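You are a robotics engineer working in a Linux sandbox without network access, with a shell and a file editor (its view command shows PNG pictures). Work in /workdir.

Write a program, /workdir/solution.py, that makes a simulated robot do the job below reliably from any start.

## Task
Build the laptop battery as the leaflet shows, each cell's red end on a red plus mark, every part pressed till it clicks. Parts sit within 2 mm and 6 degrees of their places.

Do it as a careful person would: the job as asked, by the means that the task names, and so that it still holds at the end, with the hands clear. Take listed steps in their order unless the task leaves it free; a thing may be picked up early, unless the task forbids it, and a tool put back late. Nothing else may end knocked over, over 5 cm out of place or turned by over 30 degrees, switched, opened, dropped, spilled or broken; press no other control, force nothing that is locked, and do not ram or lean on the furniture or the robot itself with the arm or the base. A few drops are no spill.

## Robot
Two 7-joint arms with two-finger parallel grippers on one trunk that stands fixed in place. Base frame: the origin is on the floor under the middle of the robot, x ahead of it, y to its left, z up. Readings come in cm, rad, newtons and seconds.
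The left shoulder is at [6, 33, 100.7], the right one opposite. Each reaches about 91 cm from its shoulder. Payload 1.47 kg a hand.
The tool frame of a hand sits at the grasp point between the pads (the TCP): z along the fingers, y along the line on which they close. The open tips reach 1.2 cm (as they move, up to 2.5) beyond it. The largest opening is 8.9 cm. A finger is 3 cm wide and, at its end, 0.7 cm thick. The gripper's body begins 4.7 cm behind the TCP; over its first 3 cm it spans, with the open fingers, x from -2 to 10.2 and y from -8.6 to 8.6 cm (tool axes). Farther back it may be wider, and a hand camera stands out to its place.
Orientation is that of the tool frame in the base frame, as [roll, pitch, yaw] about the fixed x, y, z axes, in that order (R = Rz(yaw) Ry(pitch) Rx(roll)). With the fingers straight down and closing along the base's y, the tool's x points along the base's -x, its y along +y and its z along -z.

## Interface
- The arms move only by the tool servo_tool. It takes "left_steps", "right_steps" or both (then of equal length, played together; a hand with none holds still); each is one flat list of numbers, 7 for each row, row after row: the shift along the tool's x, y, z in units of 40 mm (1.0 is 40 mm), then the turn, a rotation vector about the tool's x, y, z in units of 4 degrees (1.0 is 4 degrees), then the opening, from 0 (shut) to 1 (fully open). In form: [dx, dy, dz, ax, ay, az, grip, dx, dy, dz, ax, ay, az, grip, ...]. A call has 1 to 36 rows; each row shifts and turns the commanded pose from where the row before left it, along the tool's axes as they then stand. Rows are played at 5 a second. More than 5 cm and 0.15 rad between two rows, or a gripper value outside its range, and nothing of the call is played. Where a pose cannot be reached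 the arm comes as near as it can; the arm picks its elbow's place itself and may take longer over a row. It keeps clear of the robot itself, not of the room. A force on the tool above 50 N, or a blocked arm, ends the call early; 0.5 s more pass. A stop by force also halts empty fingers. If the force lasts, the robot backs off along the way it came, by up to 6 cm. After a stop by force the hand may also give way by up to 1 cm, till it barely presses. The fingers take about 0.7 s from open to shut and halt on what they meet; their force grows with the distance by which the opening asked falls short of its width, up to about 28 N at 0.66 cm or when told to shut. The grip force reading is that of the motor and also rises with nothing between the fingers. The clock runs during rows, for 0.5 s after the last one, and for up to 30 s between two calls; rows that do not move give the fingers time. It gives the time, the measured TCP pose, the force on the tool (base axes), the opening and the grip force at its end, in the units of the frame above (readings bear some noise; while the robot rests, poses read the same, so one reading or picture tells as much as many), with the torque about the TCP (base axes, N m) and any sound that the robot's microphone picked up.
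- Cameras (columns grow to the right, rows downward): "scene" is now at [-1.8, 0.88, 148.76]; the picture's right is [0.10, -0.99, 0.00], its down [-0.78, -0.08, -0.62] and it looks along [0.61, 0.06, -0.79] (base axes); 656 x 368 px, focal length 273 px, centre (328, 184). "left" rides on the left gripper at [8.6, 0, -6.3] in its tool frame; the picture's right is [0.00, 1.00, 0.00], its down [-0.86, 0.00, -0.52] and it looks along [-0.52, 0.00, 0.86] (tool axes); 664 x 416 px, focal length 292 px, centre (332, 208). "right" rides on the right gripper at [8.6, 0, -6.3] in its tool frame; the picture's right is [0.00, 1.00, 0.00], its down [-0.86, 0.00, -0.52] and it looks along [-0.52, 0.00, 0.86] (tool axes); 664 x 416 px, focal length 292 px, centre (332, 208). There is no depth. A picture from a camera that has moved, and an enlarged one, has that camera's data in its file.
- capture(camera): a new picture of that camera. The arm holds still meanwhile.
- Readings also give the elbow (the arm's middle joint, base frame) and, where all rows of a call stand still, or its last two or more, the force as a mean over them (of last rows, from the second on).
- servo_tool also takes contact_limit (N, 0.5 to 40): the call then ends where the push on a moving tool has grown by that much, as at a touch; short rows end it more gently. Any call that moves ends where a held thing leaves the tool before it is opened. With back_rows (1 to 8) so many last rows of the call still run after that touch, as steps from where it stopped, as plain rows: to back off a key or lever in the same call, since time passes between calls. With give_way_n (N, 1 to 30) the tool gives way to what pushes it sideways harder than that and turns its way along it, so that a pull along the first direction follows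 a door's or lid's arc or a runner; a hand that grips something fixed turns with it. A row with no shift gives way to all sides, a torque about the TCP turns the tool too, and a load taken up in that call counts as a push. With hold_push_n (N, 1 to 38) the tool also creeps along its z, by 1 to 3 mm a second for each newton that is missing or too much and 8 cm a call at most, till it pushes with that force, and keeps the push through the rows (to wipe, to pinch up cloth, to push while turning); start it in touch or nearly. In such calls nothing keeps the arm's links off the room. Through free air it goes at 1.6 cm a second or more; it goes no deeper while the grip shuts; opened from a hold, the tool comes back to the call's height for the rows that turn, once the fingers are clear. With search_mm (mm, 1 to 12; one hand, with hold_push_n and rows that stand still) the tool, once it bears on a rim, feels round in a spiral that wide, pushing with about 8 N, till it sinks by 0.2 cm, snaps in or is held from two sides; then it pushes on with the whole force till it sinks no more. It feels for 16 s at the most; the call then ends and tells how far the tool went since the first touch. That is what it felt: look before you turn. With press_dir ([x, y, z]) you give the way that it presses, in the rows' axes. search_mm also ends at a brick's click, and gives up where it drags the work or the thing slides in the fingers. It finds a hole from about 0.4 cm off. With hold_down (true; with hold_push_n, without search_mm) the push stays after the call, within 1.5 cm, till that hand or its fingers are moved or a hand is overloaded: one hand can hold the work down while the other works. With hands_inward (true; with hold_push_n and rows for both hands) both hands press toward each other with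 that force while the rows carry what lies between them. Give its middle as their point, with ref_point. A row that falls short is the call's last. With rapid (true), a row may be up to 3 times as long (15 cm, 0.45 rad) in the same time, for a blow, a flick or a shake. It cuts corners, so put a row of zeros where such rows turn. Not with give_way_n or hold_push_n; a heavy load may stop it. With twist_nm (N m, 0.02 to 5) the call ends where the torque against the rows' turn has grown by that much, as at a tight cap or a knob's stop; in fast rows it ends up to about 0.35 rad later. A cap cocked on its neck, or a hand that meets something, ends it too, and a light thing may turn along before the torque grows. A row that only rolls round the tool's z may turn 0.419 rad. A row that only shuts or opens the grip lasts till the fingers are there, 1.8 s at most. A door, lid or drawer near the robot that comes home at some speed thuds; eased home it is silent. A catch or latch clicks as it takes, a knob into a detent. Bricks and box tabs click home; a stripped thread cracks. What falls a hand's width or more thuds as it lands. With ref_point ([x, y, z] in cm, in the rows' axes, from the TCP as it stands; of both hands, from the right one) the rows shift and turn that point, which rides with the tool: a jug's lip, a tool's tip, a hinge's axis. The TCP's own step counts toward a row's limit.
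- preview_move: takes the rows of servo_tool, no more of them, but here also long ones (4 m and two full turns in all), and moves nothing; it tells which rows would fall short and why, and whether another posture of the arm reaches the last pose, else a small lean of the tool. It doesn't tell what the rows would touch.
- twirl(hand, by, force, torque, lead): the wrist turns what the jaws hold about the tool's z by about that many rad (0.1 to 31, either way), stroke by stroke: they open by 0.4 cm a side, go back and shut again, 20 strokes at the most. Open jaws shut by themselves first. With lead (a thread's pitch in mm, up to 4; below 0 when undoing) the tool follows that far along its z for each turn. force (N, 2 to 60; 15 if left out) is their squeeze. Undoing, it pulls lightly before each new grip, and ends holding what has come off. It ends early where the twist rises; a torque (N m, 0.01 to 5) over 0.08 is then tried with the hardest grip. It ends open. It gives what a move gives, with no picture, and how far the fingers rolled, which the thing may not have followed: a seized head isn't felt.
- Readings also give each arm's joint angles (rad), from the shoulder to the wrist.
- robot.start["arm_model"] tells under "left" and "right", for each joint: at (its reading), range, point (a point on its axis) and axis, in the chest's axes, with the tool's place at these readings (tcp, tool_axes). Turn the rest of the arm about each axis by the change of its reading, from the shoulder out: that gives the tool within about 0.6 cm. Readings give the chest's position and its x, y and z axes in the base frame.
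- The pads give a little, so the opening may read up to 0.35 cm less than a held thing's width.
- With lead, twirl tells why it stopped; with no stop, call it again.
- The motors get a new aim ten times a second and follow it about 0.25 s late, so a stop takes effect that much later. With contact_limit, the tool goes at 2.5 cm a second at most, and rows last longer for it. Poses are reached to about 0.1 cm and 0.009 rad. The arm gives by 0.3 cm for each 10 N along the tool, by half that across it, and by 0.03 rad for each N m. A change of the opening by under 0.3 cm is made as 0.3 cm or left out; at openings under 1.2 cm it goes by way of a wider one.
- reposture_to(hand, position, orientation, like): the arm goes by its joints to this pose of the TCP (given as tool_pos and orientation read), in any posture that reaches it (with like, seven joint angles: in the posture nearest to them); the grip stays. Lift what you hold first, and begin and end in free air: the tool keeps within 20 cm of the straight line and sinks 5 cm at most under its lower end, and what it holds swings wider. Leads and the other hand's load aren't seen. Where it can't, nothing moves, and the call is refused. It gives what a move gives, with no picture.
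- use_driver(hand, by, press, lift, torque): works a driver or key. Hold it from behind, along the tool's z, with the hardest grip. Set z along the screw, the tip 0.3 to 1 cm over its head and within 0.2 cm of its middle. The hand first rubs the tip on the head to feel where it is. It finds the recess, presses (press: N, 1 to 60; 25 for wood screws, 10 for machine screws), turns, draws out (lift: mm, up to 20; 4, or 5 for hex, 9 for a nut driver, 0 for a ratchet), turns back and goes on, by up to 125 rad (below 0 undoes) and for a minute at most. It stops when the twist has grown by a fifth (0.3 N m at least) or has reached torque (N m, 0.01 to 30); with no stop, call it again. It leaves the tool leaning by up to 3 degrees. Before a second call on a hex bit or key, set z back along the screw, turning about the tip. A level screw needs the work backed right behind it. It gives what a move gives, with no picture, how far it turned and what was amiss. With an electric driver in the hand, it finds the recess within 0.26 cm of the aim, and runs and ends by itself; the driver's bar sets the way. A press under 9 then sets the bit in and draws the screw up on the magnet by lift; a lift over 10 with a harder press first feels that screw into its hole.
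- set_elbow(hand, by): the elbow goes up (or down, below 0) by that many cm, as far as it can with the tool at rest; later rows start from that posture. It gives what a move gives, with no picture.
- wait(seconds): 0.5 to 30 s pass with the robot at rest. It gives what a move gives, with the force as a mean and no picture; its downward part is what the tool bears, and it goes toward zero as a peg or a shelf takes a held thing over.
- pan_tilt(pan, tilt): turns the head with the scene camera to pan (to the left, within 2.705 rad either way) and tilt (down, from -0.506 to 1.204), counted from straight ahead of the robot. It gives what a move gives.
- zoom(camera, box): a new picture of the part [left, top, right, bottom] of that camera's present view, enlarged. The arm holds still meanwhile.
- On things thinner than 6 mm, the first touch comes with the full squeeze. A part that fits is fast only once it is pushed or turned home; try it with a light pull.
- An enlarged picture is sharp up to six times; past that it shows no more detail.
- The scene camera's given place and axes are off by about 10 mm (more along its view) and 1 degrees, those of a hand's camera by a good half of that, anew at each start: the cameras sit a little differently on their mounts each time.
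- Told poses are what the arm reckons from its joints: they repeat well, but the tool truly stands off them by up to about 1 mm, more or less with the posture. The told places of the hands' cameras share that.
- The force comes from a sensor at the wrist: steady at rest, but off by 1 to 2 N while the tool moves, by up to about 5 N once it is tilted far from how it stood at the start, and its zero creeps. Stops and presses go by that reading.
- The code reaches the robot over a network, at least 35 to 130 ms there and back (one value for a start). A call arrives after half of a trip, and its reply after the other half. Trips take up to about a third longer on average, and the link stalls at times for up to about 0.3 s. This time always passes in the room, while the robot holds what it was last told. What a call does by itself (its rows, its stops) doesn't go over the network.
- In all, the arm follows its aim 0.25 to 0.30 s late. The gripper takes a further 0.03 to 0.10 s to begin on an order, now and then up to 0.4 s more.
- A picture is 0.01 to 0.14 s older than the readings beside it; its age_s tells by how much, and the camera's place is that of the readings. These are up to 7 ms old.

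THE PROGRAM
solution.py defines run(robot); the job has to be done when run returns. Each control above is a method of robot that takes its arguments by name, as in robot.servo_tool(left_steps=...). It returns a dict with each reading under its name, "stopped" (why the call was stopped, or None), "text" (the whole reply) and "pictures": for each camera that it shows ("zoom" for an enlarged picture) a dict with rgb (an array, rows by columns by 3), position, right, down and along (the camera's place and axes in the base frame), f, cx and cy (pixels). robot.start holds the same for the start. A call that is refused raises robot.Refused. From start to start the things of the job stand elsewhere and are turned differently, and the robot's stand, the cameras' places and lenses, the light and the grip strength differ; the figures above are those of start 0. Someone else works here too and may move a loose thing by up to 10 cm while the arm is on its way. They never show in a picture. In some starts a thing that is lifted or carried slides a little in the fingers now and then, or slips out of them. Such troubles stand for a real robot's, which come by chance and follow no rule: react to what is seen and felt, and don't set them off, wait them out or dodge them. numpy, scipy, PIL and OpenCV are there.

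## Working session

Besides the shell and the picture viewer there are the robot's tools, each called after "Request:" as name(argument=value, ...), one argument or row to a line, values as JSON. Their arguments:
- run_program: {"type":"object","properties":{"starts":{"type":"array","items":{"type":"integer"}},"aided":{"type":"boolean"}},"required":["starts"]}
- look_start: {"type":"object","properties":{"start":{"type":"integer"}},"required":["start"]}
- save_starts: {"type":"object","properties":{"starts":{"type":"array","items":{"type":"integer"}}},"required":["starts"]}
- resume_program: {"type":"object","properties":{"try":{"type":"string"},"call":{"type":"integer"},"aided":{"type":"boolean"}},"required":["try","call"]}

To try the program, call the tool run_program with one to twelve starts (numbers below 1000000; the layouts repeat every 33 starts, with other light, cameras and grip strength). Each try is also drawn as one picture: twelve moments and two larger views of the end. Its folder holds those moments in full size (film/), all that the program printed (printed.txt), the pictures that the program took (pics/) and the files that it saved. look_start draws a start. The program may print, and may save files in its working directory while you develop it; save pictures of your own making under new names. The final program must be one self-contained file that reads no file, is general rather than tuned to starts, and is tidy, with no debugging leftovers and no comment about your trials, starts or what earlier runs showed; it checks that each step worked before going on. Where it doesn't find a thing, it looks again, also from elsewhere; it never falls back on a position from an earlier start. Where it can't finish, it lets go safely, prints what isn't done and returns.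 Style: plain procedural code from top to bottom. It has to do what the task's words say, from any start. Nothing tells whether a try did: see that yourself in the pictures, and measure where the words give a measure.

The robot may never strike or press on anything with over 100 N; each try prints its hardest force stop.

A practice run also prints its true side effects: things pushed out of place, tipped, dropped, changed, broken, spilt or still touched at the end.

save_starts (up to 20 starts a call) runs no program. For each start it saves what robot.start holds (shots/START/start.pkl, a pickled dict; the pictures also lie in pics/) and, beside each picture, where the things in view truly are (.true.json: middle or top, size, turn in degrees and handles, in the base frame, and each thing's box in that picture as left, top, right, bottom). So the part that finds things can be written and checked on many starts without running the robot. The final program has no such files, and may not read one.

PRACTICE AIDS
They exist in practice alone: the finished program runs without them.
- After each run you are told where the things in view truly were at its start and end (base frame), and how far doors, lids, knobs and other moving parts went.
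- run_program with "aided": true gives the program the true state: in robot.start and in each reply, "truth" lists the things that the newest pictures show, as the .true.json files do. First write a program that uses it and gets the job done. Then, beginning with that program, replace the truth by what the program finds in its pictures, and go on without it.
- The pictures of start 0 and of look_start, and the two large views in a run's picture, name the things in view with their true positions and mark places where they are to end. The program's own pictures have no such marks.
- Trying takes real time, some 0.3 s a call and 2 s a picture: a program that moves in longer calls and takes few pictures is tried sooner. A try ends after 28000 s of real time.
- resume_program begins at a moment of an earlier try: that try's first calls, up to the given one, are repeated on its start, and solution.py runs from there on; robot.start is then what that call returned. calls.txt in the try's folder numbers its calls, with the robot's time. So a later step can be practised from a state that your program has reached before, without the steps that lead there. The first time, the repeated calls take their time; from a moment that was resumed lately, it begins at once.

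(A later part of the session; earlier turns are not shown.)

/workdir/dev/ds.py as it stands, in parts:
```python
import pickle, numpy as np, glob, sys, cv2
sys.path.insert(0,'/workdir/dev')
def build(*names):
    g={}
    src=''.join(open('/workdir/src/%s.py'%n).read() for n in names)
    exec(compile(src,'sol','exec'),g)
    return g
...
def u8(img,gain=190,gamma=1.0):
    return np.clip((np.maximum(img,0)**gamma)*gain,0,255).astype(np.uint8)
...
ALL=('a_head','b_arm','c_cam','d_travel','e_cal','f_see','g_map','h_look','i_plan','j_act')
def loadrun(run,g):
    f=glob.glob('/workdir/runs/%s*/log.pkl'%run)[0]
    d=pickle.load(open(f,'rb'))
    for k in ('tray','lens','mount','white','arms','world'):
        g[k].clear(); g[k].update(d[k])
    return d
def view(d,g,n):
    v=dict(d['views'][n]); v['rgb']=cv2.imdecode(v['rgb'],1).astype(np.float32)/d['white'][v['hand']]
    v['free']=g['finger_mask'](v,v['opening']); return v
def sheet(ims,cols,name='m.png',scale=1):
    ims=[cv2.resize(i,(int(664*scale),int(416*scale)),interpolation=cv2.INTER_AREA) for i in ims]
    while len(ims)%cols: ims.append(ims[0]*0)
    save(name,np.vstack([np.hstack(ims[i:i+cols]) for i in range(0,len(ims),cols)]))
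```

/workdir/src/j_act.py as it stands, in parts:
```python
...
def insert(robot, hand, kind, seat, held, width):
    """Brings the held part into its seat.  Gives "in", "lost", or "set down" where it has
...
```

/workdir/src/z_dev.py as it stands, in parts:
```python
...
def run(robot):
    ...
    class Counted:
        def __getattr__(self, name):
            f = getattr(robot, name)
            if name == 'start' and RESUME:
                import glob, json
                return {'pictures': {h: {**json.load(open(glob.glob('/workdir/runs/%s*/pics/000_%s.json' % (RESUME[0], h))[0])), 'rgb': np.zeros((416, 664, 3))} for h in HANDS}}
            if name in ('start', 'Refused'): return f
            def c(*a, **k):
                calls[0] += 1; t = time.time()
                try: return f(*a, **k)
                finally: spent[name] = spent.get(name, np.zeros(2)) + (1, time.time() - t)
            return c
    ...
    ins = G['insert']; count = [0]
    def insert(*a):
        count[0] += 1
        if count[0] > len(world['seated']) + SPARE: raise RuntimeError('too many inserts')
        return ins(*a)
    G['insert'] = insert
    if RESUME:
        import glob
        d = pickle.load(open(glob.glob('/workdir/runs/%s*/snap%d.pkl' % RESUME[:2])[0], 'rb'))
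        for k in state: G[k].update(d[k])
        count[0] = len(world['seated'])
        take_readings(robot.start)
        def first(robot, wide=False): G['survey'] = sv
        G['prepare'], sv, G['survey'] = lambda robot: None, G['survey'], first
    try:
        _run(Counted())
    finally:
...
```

```bash
cd /workdir; grep -n "" runs/017_start1/printed.txt | cut -c1-170 | grep -vE "plan|check.*True|insert in" | head -130
```

```text
1:[  86] prepared {'left': [61.43, 1.99, 74.67], 'right': [61.49, 1.94, 74.77]}
2:[ 107] SURVEY False ce ce bl li fo fo bo ce ce ce ce fo 
3:[ 107] == step 0 board call 75
4:[ 118] examine left board [52.0, 4.1, 75.9] v7 ERR [-0.1, -0.06, -0.25] yaw -0 tilt 0/1 sh 0.68
6:[ 132]  pick ok sh 0.77 shift [0.07, 0.11, 0.0] open 1.64 None
7:[ 134]  held v8 [0.01, 0.01, -0.04] [0.0, 0.1, -0.0] sh 0.80/0.83 ERR [-0.07, 0.09, -0.27] yaw -0 tilt 3/0 off [0.01, 0.01, -0.08]
8:[ 140]   feel True over seat [0.04, 0.01, 0.02] [0.2, 0.2, 1.0]
9:[ 150]   press clicked [[-2.0, 1.0, 13.0], [-3.0, 1.0, 15.0], [-4.0, 2.0, 17.0]]
12:[ 165] == step 1 block call 119
13:[ 182] examine right block [55.8, -27.8, 75.6] v15 ERR [-0.04, -0.03, 0.01] yaw -0 tilt 0/0 sh 0.99
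15:[ 198]  pick ok sh 1.00 shift [0.02, -0.01, 0.0] open 1.6 None
16:[ 200]  held v16 [0.02, -0.04, 0.05] [-0.0, 0.1, -0.0] sh 0.98/0.99 ERR [-0.06, -0.08, 0.02] yaw -0 tilt 2/0 off [-0.01, -0.04, -0.01]
17:[ 206]   feel True over seat [0.01, 0.03, 0.22] [-0.1, -0.6, 0.9]
19:[ 216]   feel True over seat [-0.01, -0.03, 0.12] [0.1, -0.3, 0.7]
20:[ 226]   press clicked [[-4.0, -2.0, 15.0], [-3.0, -2.0, 16.0], [-4.0, -2.0, 18.0]]
22:[ 238] == step 2 cell call 172
23:[ 251] examine left cell [49.8, 28.7, 75.7] v22 ERR [-0.06, -0.04, -0.13] yaw 0 tilt 9/0 sh 0.83
25:[ 265]  pick ok sh 0.86 shift [-0.03, 0.04, 0.0] open 1.8 None
26:[ 270]  held v23 [-0.12, -0.04, 0.13] [-0.0, -0.4, -0.0] sh 0.76/0.76 ERR [-0.11, -0.1, -0.15] yaw 0 tilt 9/1 off [-0.03, 0.07, 0.0]
27:[ 275]   feel True over seat [-0.01, -0.03, 0.61] [0.2, 0.2, 0.0]
29:[ 284]   feel True over seat [0.03, 0.03, 0.56] [0.3, 0.2, 0.3]
30:[ 291]   press clicked [[-0.0, 1.0, 6.0], [-0.0, 1.0, 6.0], [-1.0, 1.0, 6.0]]
32:[ 305] == step 3 cell call 218
33:[ 318] examine right cell [45.6, -14.4, 75.7] v29 ERR [0.01, -0.06, 0.07] yaw -0 tilt 9/0 sh 0.86
35:[ 332]  pick ok sh 0.85 shift [-0.01, -0.05, -0.0] open 1.8 None
36:[ 335]  held v30 [0.04, -0.08, 0.05] [-0.0, -0.1, -0.1] sh 0.66/0.66 ERR [-0.09, -0.01, 0.07] yaw -0 tilt 9/0 off [-0.06, -0.06, 0.0]
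37:[ 340]   feel True over seat [0.01, 0.04, 0.7] [0.2, 0.1, -0.2]
39:[ 350]   feel True over seat [0.05, -0.0, 0.56] [0.1, -0.4, 0.6]
40:[ 357]   press clicked [[-1.0, -1.0, 8.0], [0.0, 0.0, 6.0], [-0.0, -0.0, 6.0]]
42:[ 369] == step 4 cell call 264
43:[ 385] examine left cell [48.0, 16.5, 75.7] v36 ERR [-0.01, -0.07, -0.1] yaw -0 tilt 9/0 sh 0.85
45:[ 399]  pick ok sh 0.74 shift [0.07, -0.01, -0.0] open 1.8 None
46:[ 403]  held v37 [-0.07, 0.02, 0.08] [0.0, 0.1, -0.0] sh 0.67/0.72 ERR [-0.05, 0.06, -0.1] yaw -0 tilt 10/0 off [0.01, 0.1, 0.01]
47:[ 408]   feel True over seat [0.04, 0.01, 1.1] [-0.4, 0.6, -0.3]
48:[ 418]   round ['ouch: [0.11, 0.1, -0.14]'] tool-aim [0.17, 0.15, -0.7] [-0.8, 0.2, 0.4] stopped in row 3 (left hand): it sank and bears again, or is held from two sid
49:[ 418]   round end [0.17, 0.15, 0.4] [-0.8, 0.2, 0.4]
51:[ 428]   feel True over seat [0.1, -0.03, 0.32] [-0.1, 0.3, 0.5]
52:[ 434]   press clicked [[-0.0, 1.0, 6.0], [-2.0, 2.0, 8.0], [-1.0, 1.0, 6.0]]
54:[ 446] == step 5 cell call 310
55:[ 462] examine left cell [45.6, 2.4, 75.7] v43 ERR [-0.1, -0.01, -0.12] yaw -0 tilt 9/0 sh 0.86
57:[ 479]  pick ok sh 0.87 shift [-0.01, 0.05, -0.0] open 1.8 None
58:[ 484]  held v44 [-0.06, -0.0, 0.13] [-0.0, -0.7, 0.1] sh 0.74/0.74 ERR [-0.07, -0.04, -0.05] yaw 0 tilt 10/1 off [0.0, 0.01, 0.01]
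59:[ 490]   feel True over seat [0.05, -0.04, 0.66] [0.5, -0.8, -0.3]
61:[ 499]   feel True over seat [0.05, 0.01, 0.57] [-0.4, 0.2, 0.5]
62:[ 505]   press clicked [[-0.0, 1.0, 6.0], [-0.0, -0.0, 5.0], [0.0, -0.0, 6.0]]
64:[ 519] == step 6 cell call 354
65:[ 532] examine left cell [58.3, 33.1, 75.7] v50 ERR [0.01, -0.07, -0.21] yaw -1 tilt 9/0 sh 0.85
67:[ 546]  pick ok sh 0.85 shift [-0.01, 0.0, 0.0] open 1.8 None
68:[ 548]  held v51 [-0.05, -0.01, 0.06] [-0.0, -0.3, -0.1] sh 0.61/0.66 ERR [-0.09, 0.04, -0.22] yaw -0 tilt 9/1 off [-0.02, 0.05, -0.02]
69:[ 554]   feel True over seat [0.08, 0.02, 0.49] [0.2, 0.1, -0.5]
71:[ 564]   feel True over seat [0.06, -0.03, 0.58] [-0.1, 0.4, 0.4]
72:[ 570]   press clicked [[-0.0, 0.0, 6.0], [0.0, -0.0, 6.0], [0.0, -0.0, 6.0]]
74:[ 584] == step 7 cell call 399
75:[ 598] examine right cell [69.9, -16.8, 75.7] v57 ERR [-0.02, -0.06, 0.08] yaw 0 tilt 9/0 sh 0.83
77:[ 612]  pick ok sh 0.85 shift [-0.04, -0.04, -0.0] open 1.8 None
78:[ 614]  held v58 [0.06, -0.04, 0.09] [-0.0, -0.2, -0.1] sh 0.66/0.66 ERR [-0.06, -0.13, 0.12] yaw 0 tilt 10/0 off [-0.02, -0.1, 0.01]
79:[ 618]   feel True over seat [0.02, -0.04, 1.38] [0.1, -1.3, -0.7]
80:[ 621]   round ['uch: [-0.01, 0.0, -0.46]'] tool-aim [0.05, -0.04, -0.95] [1.0, -0.8, 0.8] stopped in row 3 (right hand): it sank and bears again, or is held from two 
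81:[ 621]   round end [0.05, -0.04, 0.43] [1.0, -0.8, 0.8]
84:[ 635] == step 8 lid call 434
85:[ 652] examine left lid [71.7, 2.0, 75.4] v64 ERR [-0.05, -0.01, -0.09] yaw -0 tilt 0/1 sh 0.91
87:[ 666]  pick ok sh 0.96 shift [0.0, 0.03, 0.0] open 2.0 None
88:[ 669]  held v65 [-0.05, -0.04, -0.0] [-0.2, 0.3, 0.2] sh 0.97/0.99 ERR [-0.11, 0.04, -0.14] yaw -0 tilt 1/0 off [-0.02, 0.06, -0.05]
89:[ 675]   feel True over seat [0.03, 0.05, 0.22] [-0.7, 1.1, 0.5]
90:[ 688]   press clicked [[-3.0, 2.0, 20.0], [-4.0, 2.0, 22.0], [-4.0, 3.0, 22.0]]
93:[ 703] == step 9 foot call 483
94:[ 711] examine left foot [39.5, 37.1, 74.5] v69 FAILED sh 0.83
95:[ 727] SURVEY False fo fo 
96:[ 741] examine right foot [65.6, -12.4, 75.3] v77 ERR [0.01, -0.03, 0.05] yaw 0 tilt 0/0 sh 0.92
98:[ 756]  pick ok sh 0.92 shift [-0.04, -0.03, 0.0] open 1.52 None
99:[ 758]  held v78 [0.0, -0.03, 0.05] [-0.0, -0.4, -0.0] sh 0.86/0.88 ERR [-0.03, -0.07, -0.03] yaw 0 tilt 0/1 off [-0.03, -0.03, -0.01]
100:[ 764]   feel True over seat [0.05, 0.03, 0.13] [0.1, -1.0, 0.6]
101:[ 775]   press clicked [[-2.0, -2.0, 15.0], [-3.0, -3.0, 16.0], [-2.0, -1.0, 16.0]]
104:[ 786] == step 10 foot call 550
105:[ 801] examine left foot [70.3, 22.5, 75.3] v85 ERR [-0.02, -0.01, -0.16] yaw 0 tilt 0/0 sh 0.91
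107:[ 817]  pick ok sh 0.92 shift [0.03, -0.0, 0.0] open 1.52 None
108:[ 819]    STOPPED stopped (left hand): the held thing left the tool; the commanded pose is now the measured one
109:[ 823]  insert LOST
110:[ 840] SURVEY False fo 
111:[ 856] examine right foot [68.1, 0.1, 75.3] v94 ERR [-0.01, -0.14, 0.09] yaw 0 tilt 180/0 sh 0.86
113:[ 876]  pick ok sh 0.84 shift [-0.03, 0.02, 0.0] open 1.52 None
114:[ 878]  held v95 [-0.06, 0.01, 0.04] [-0.0, 0.5, -0.0] sh 0.97/0.99 ERR [-0.04, -0.12, -0.04] yaw -0 tilt 180/0 off [-0.02, -0.06, 0.01]
115:[ 884]   feel True over seat [0.02, -0.03, 0.05] [0.3, -0.9, 0.4]
116:[ 906]   press SILENT [[-3.0, -2.0, 32.0], [-4.0, -1.0, 34.0], [-5.0, -2.0, 37.0]]
118:[ 917]   feel True over seat [-0.03, 0.03, -0.05] [0.3, -0.7, 0.8]
119:[ 937]   press SILENT [[-3.0, -1.0, 33.0], [-4.0, -1.0, 35.0], [-5.0, -2.0, 36.0]]
120:[ 958] SURVEY False fo 
121:[ 973] examine right foot [61.4, -6.4, 77.8] v104 ERR [0.0, -0.12, 0.08] yaw -0 tilt 180/0 sh 0.82
122:[ 985]   feel True over seat [0.06, -0.05, -0.05] [0.2, -0.6, 0.7]
123:[1005]   press SILENT [[-4.0, -2.0, 34.0], [-4.0, -2.0, 35.0], [-4.0, -2.0, 36.0]]
124:[1025] SURVEY False fo 
125:[1040] examine right foot [61.4, -6.4, 77.8] v112 ERR [0.01, -0.11, 0.09] yaw -0 tilt 180/0 sh 0.81
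127:[1054]  pick ok sh 0.86 shift [-0.02, -0.01, 0.0] open 1.6 None
128:[1056]  held v113 [0.03, -0.03, -0.04] [0.0, 0.4, 0.0] sh 0.85/0.91 ERR [-0.05, -0.09, 0.08] yaw 0 tilt 179/0 off [-0.03, -0.06, -0.13]
129:[1062]   feel True over seat [0.03, 0.03, -0.04] [0.3, -0.5, 0.5]
130:[1083]   press SILENT [[-3.0, -2.0, 33.0], [-4.0, -2.0, 36.0], [-4.0, -2.0, 36.0]]
132:[1094]   feel True over seat [0.06, 0.01, -0.03] [0.5, -0.6, 0.4]
133:[1115]   press SILENT [[-5.0, -2.0, 34.0], [-4.0, -2.0, 35.0], [-4.0, -2.0, 36.0]]
134:[1135] SURVEY False fo 
135:[1151] examine right foot [61.4, -6.4, 77.8] v122 ERR [0.02, -0.12, 0.09] yaw 0 tilt 180/0 sh 0.81
136:[1162]   feel True over seat [0.09, -0.02, -0.06] [0.7, -0.5, 0.1]
137:[1183]   press SILENT [[-4.0, -1.0, 35.0], [-3.0, -1.0, 36.0], [-4.0, -2.0, 37.0]]
138:[1203] SURVEY False fo 
139:[1218] examine right foot [61.4, -6.4, 77.8] v130 ERR [-0.09, -0.1, 0.07] yaw -0 tilt 180/0 sh 0.81
141:[1233]  pick ok sh 0.85 shift [0.01, -0.02, 0.0] open 1.6 None
142:[1234]  held v131 [-0.05, -0.02, 0.04] [0.0, 0.3, 0.0] sh 0.81/0.87 ERR [-0.03, -0.12, 0.06] yaw -0 tilt 180/0 off [-0.01, 0.0, -0.08]
143:[1240]   feel True over seat [0.02, 0.02, 0.01] [0.8, -0.4, 0.1]
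144:[1262]   press SILENT [[-4.0, -3.0, 35.0], [-3.0, -2.0, 35.0], [-4.0, -2.0, 36.0]]
146:[1273]   feel True over seat [0.04, 0.06, -0.05] [0.9, -0.7, 0.3]
147:[1293]   press SILENT [[-5.0, -2.0, 34.0], [-4.0, -1.0, 35.0], [-4.0, -1.0, 37.0]]
148:[1312] SURVEY False fo 
149:[1328] examine right foot [61.5, -6.4, 77.8] v140 ERR [-0.07, -0.09, 0.07] yaw -0 tilt 180/0 sh 0.81
150:[1338]   feel True over seat [0.06, 0.05, -0.04] [1.0, -0.6, 0.3]
151:[1359]   press SILENT [[-4.0, -1.0, 34.0], [-3.0, -1.0, 34.0], [-4.0, -2.0, 36.0]]
152:[1378] SURVEY False fo 
153:[1393] examine right foot [61.5, -6.3, 77.8] v148 ERR [-0.05, -0.09, 0.08] yaw -0 tilt 180/0 sh 0.82
155:[1407]  pick ok sh 0.84 shift [-0.01, 0.01, 0.0] open 1.6 None
156:[1409]  held v149 [0.05, -0.02, -0.01] [0.0, 0.5, 0.0] sh 0.82/0.88 ERR [-0.03, -0.12, 0.01] yaw -0 tilt 180/0 off [-0.02, -0.07, -0.08]
157:[1415]   feel True over seat [0.01, 0.03, -0.01] [0.9, -0.6, 0.6]
158:[1436]   press SILENT [[-4.0, -2.0, 34.0], [-4.0, -2.0, 35.0], [-4.0, -2.0, 36.0]]
160:[1448]   feel True over seat [0.04, 0.09, -0.03] [0.8, -0.8, 0.3]
161:[1468]   press SILENT [[-4.0, -2.0, 34.0], [-4.0, -1.0, 35.0], [-4.0, -2.0, 36.0]]
162:[1487] SURVEY False fo 
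163:[1503] examine right foot [61.5, -6.4, 77.8] v158 ERR [-0.04, -0.1, 0.11] yaw 0 tilt 180/5 sh 0.81
164:[1513]   feel True over seat [-0.01, 0.01, -0.04] [0.8, -0.7, 0.5]
165:[1534]   press SILENT [[-5.0, -2.0, 35.0], [-3.0, -1.0, 35.0], [-4.0, -2.0, 37.0]]
166:[1553] SURVEY False fo 
167:[1569] examine right foot [61.5, -6.4, 77.8] v166 ERR [-0.02, -0.08, 0.09] yaw 0 tilt 180/0 sh 0.82
169:[1584]  pick ok sh 0.85 shift [-0.01, 0.01, 0.0] open 1.6 None
170:[1586]  held v167 [0.06, -0.09, 0.04] [0.0, 0.5, 0.0] sh 0.83/0.90 ERR [-0.01, -0.13, 0.06] yaw -0 tilt 180/0 off [-0.09, -0.09, -0.04]
```

```bash
cd /workdir; for d in 2 3 4 9 10 11 12; do echo == $d; grep -nE -B1 "FAILED|SILENT|LOST|SET DOWN|STOPPED|NONE|NO PLAN|v[0-9]* False|round|HEARD" runs/017_start$d/printed.txt | cut -c1-190 | grep -v "^--"; done
```

```text
== 2
54-[ 434]  plan left w1.8 gap0.6 lean0 roll0 tip[0.0, -0.0, -0.35]
55:[ 450]  pick FAILED sh 0.86 shift [0.02, 0.06, -0.0] open 2.99 None
56:[ 457] examine left cell [49.2, 13.3, 75.8] v45 FAILED sh 0.73
62-[ 520]   feel True over seat [0.02, 0.11, 0.97] [-0.5, 0.2, -0.3]
63:[ 528]   round ['ch: [-0.22, 0.04, -0.18]'] tool-aim [-0.15, 0.15, -0.72] [-0.2, 0.1, 0.9] stopped in row 3 (left hand): it sank and bears again, or is held from two sides; the commanded 
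64:[ 528]   round end [-0.15, 0.15, 0.25] [-0.2, 0.1, 0.9]
84-[ 654]   feel True over seat [0.01, 0.03, 1.02] [-0.9, 0.8, -0.2]
85:[ 672]   round ['ouch: [0.0, 0.14, -0.17]'] tool-aim [0.03, 0.2, -0.68] [-7.6, -6.8, 8.2] None
86:[ 672]   round end [0.03, 0.2, 0.34] [-7.6, -6.8, 8.2]
== 3
67-[ 538]   feel True over seat [0.01, -0.02, 0.96] [-0.3, 0.5, -0.3]
68:[ 556]   round ['uch: [-0.1, 0.03, -0.04]'] tool-aim [-0.02, 0.01, -0.52] [-1.5, -0.1, 8.3] None
69:[ 556]   round end [-0.02, 0.01, 0.44] [-1.5, -0.1, 8.3]
84-[ 652] == step 8 lid call 442
85:[ 660] examine right lid [61.3, -3.0, 75.7] v62 FAILED sh 0.82
97-[ 758]  plan right w1.6 gap0.6 lean0 roll0 tip[0.0, 0.0, -0.12]
98:[ 774]  pick FAILED sh 0.53 shift [-0.41, -0.1, 0.0] open 2.8 None
99:[ 779] examine right foot [45.4, -21.5, 75.3] v79 FAILED sh 0.79
== 4
64-[ 513]  plan left w1.8 gap0.6 lean0 roll0 tip[0.0, -0.0, -0.35]
65:[ 519]  pick FAILED sh 0.00 shift [0.0, 0.0, 0.0] open 2.96 None
66:[ 526] examine left cell [63.4, 24.4, 75.6] v52 FAILED sh 0.84
== 9
17-[ 192]   feel True over seat [-0.01, -0.0, 0.81] [0.0, -0.4, 0.0]
18:[ 202]   round ['h: [-0.06, -0.24, -0.77]'] tool-aim [0.07, -0.17, -0.77] [-0.3, -0.1, 2.6] stopped in row 3 (right hand): it sank and bears again, or is held from two sides; the commande
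19:[ 204]   round end [0.06, -0.02, 0.13] [0.2, -0.7, -0.3]
99-[ 713]   press clicked [[-3.0, 1.0, 15.0], [-4.0, 2.0, 17.0], [-5.0, 1.0, 18.0]]
100:[ 714]    HEARD pop
103-[ 726] == step 10 foot call 532
104:[ 734] examine left foot [29.4, 36.4, 74.5] v77 FAILED sh 0.84
108-[ 782]  pick ok sh 0.85 shift [-0.04, 0.0, 0.0] open 1.55 None
109:[ 783]    STOPPED stopped (left hand): the held thing left the tool; the commanded pose is now the measured one
110:[ 787]  insert LOST
117-[ 847]   press clicked [[-2.0, 1.0, 15.0], [-2.0, 2.0, 16.0], [-4.0, 3.0, 19.0]]
118:[ 848]    HEARD pop
== 10
17-[ 186]   feel True over seat [0.02, 0.04, 0.95] [-0.1, 0.1, 0.8]
18:[ 193]   round ['h: [-0.24, -0.15, -0.73]'] tool-aim [-0.15, -0.07, -0.72] [0.1, 0.3, 2.1] stopped in row 3 (right hand): it sank and bears again, or is held from two sides; the commanded
19:[ 194]   round end [-0.17, -0.01, 0.27] [0.3, -0.3, 0.1]
== 11
17-[ 205]   feel True over seat [0.0, 0.04, 0.88] [0.4, 0.0, 0.3]
18:[ 212]   round ['uch: [-0.23, 0.0, -0.73]'] tool-aim [-0.13, 0.05, -0.75] [0.4, -0.1, 2.9] stopped in row 3 (right hand): it sank and bears again, or is held from two sides; the commanded
19:[ 213]   round end [-0.17, 0.02, 0.19] [0.4, 0.0, 0.1]
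== 12
17-[ 209]   feel True over seat [0.05, -0.02, 0.47] [0.1, -0.1, -0.4]
18:[ 227]   round ['ouch: [0.06, -0.17, 0.0]'] tool-aim [0.1, -0.2, -0.32] [0.0, 4.4, 7.7] None
19:[ 228]   round end [0.1, -0.22, 0.16] [0.4, 2.1, 5.2]
56-[ 475]  plan left w1.8 gap0.6 lean0 roll0 tip[0.0, -0.0, -0.35]
57:[ 491]  pick FAILED sh 0.72 shift [0.01, 0.01, -0.0] open 3.0 None
58:[ 496] examine left cell [41.0, 14.3, 75.7] v45 FAILED sh 0.73
94-[ 763]   feel True over seat [0.04, -0.0, 0.65] [-0.7, 0.1, 1.1]
95:[ 780]   round ['ouch: [0.0, 0.04, -0.51]'] tool-aim [0.02, 0.03, -0.54] [3.9, -0.8, 9.3] None
96:[ 780]   round end [0.02, 0.03, 0.11] [3.9, -0.8, 9.3]
```

```bash
cd /workdir; python3 - <<'EOF'
import sys; sys.path.insert(0,'/workdir/dev')
from ds import *
g=build(*ALL); d=loadrun('017_start1',g); ims=[]
for n in (74,75,76,78,91,92,93,95,101,102,103,85):
    v=view(d,g,n); im=u8(v['rgb'],200,0.8).copy()
    cv2.putText(im,'%d %s'%(n,v['by']),(4,20),0,0.65,(255,0,0),2); ims.append(im)
sheet(ims,4,scale=0.75)
EOF
```

```text
Traceback (most recent call last):
  File "<stdin>", line 5, in <module>
  File "/workdir/dev/ds.py", line 39, in view
    v=dict(d['views'][n]); v['rgb']=cv2.imdecode(v['rgb'],1).astype(np.float32)/d['white'][v['hand']]
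           ~~~~~~~~~~^^^
IndexError: list index out of range
```

View /workdir/pics/m.png

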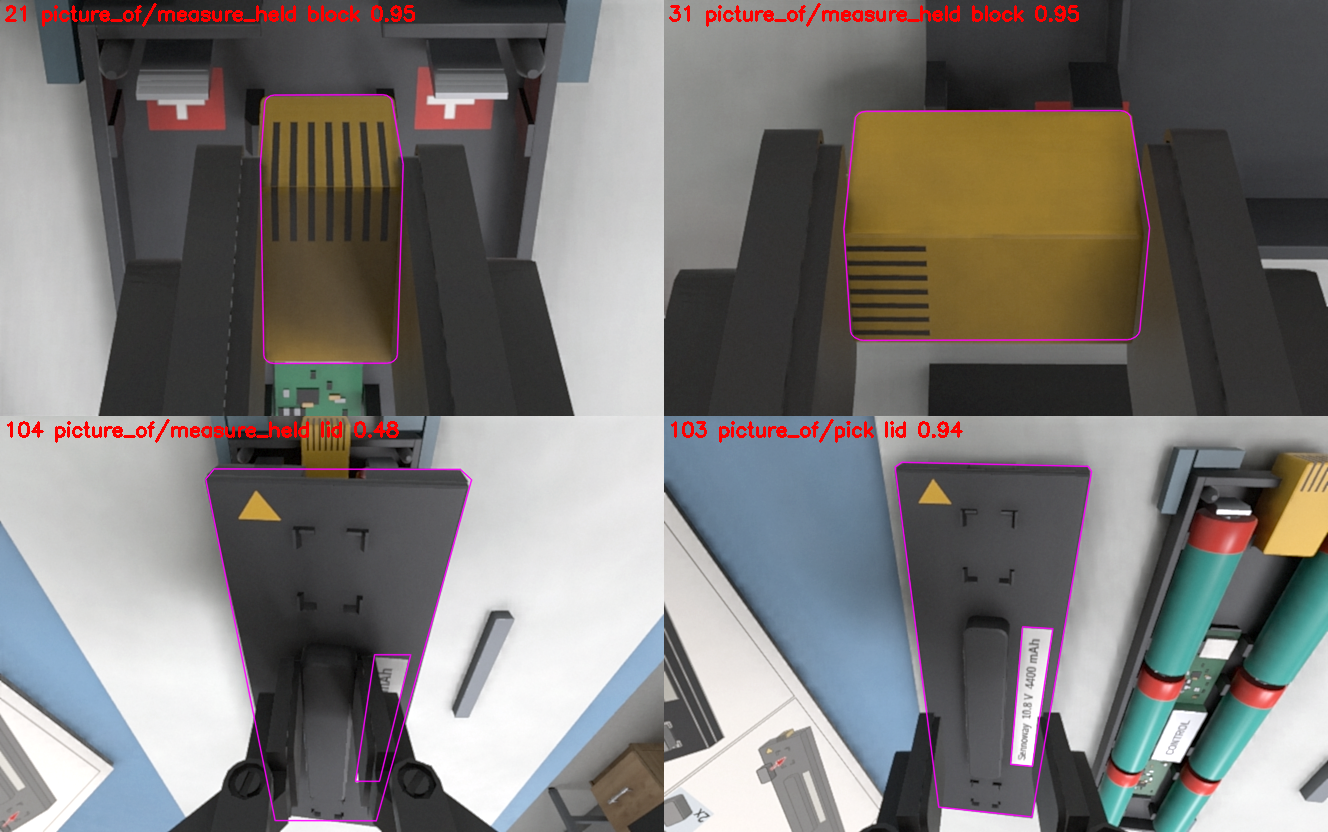

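```bash
cd /workdir; sed -i "s#f=glob.glob('/workdir/runs/%s\*/log.pkl'%run)\[0\]#f=sorted(glob.glob('/workdir/runs/%s*/log.pkl'%run),key=len)[0]#" dev/ds.py; sed -i "s#glob.glob('/workdir/runs/%s\*/pics/000_%s.json' % (RESUME\[0\], h))\[0\]#min(glob.glob('/workdir/runs/%s*/pics/000_%s.json' % (RESUME[0], h)), key=len)#; s#glob.glob('/workdir/runs/%s\*/snap%d.pkl' % RESUME\[:2\])\[0\]#min(glob.glob('/workdir/runs/%s*/snap%d.pkl' % RESUME[:2]), key=len)#" src/z_dev.py; grep -n "glob" src/z_dev.py | cut -c1-200; python3 - <<'EOF'
import sys; sys.path.insert(0,'/workdir/dev')
from ds import *
g=build(*ALL); d=loadrun('017_start1',g); ims=[]
for n in (74,75,76,78,91,92,93,95,101,102,103,85):
    v=view(d,g,n); im=u8(v['rgb'],200,0.8).copy()
    cv2.putText(im,'%d %s'%(n,v['by']),(4,20),0,0.65,(255,0,0),2); ims.append(im)
sheet(ims,4,scale=0.75)
EOF
```

```text
6:    G = globals(); views = []; R2 = lambda v, n=2: np.round(np.asarray(v, float), n).tolist()
64:                import glob, json
65:                return {'pictures': {h: {**json.load(open(min(glob.glob('/workdir/runs/%s*/pics/000_%s.json' % (RESUME[0], h)), key=len))), 'rgb': np.zeros((416, 664, 3))} for h in HANDS}}
88:        import glob
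89:        d = pickle.load(open(min(glob.glob('/workdir/runs/%s*/snap%d.pkl' % RESUME[:2]), key=len), 'rb'))
```

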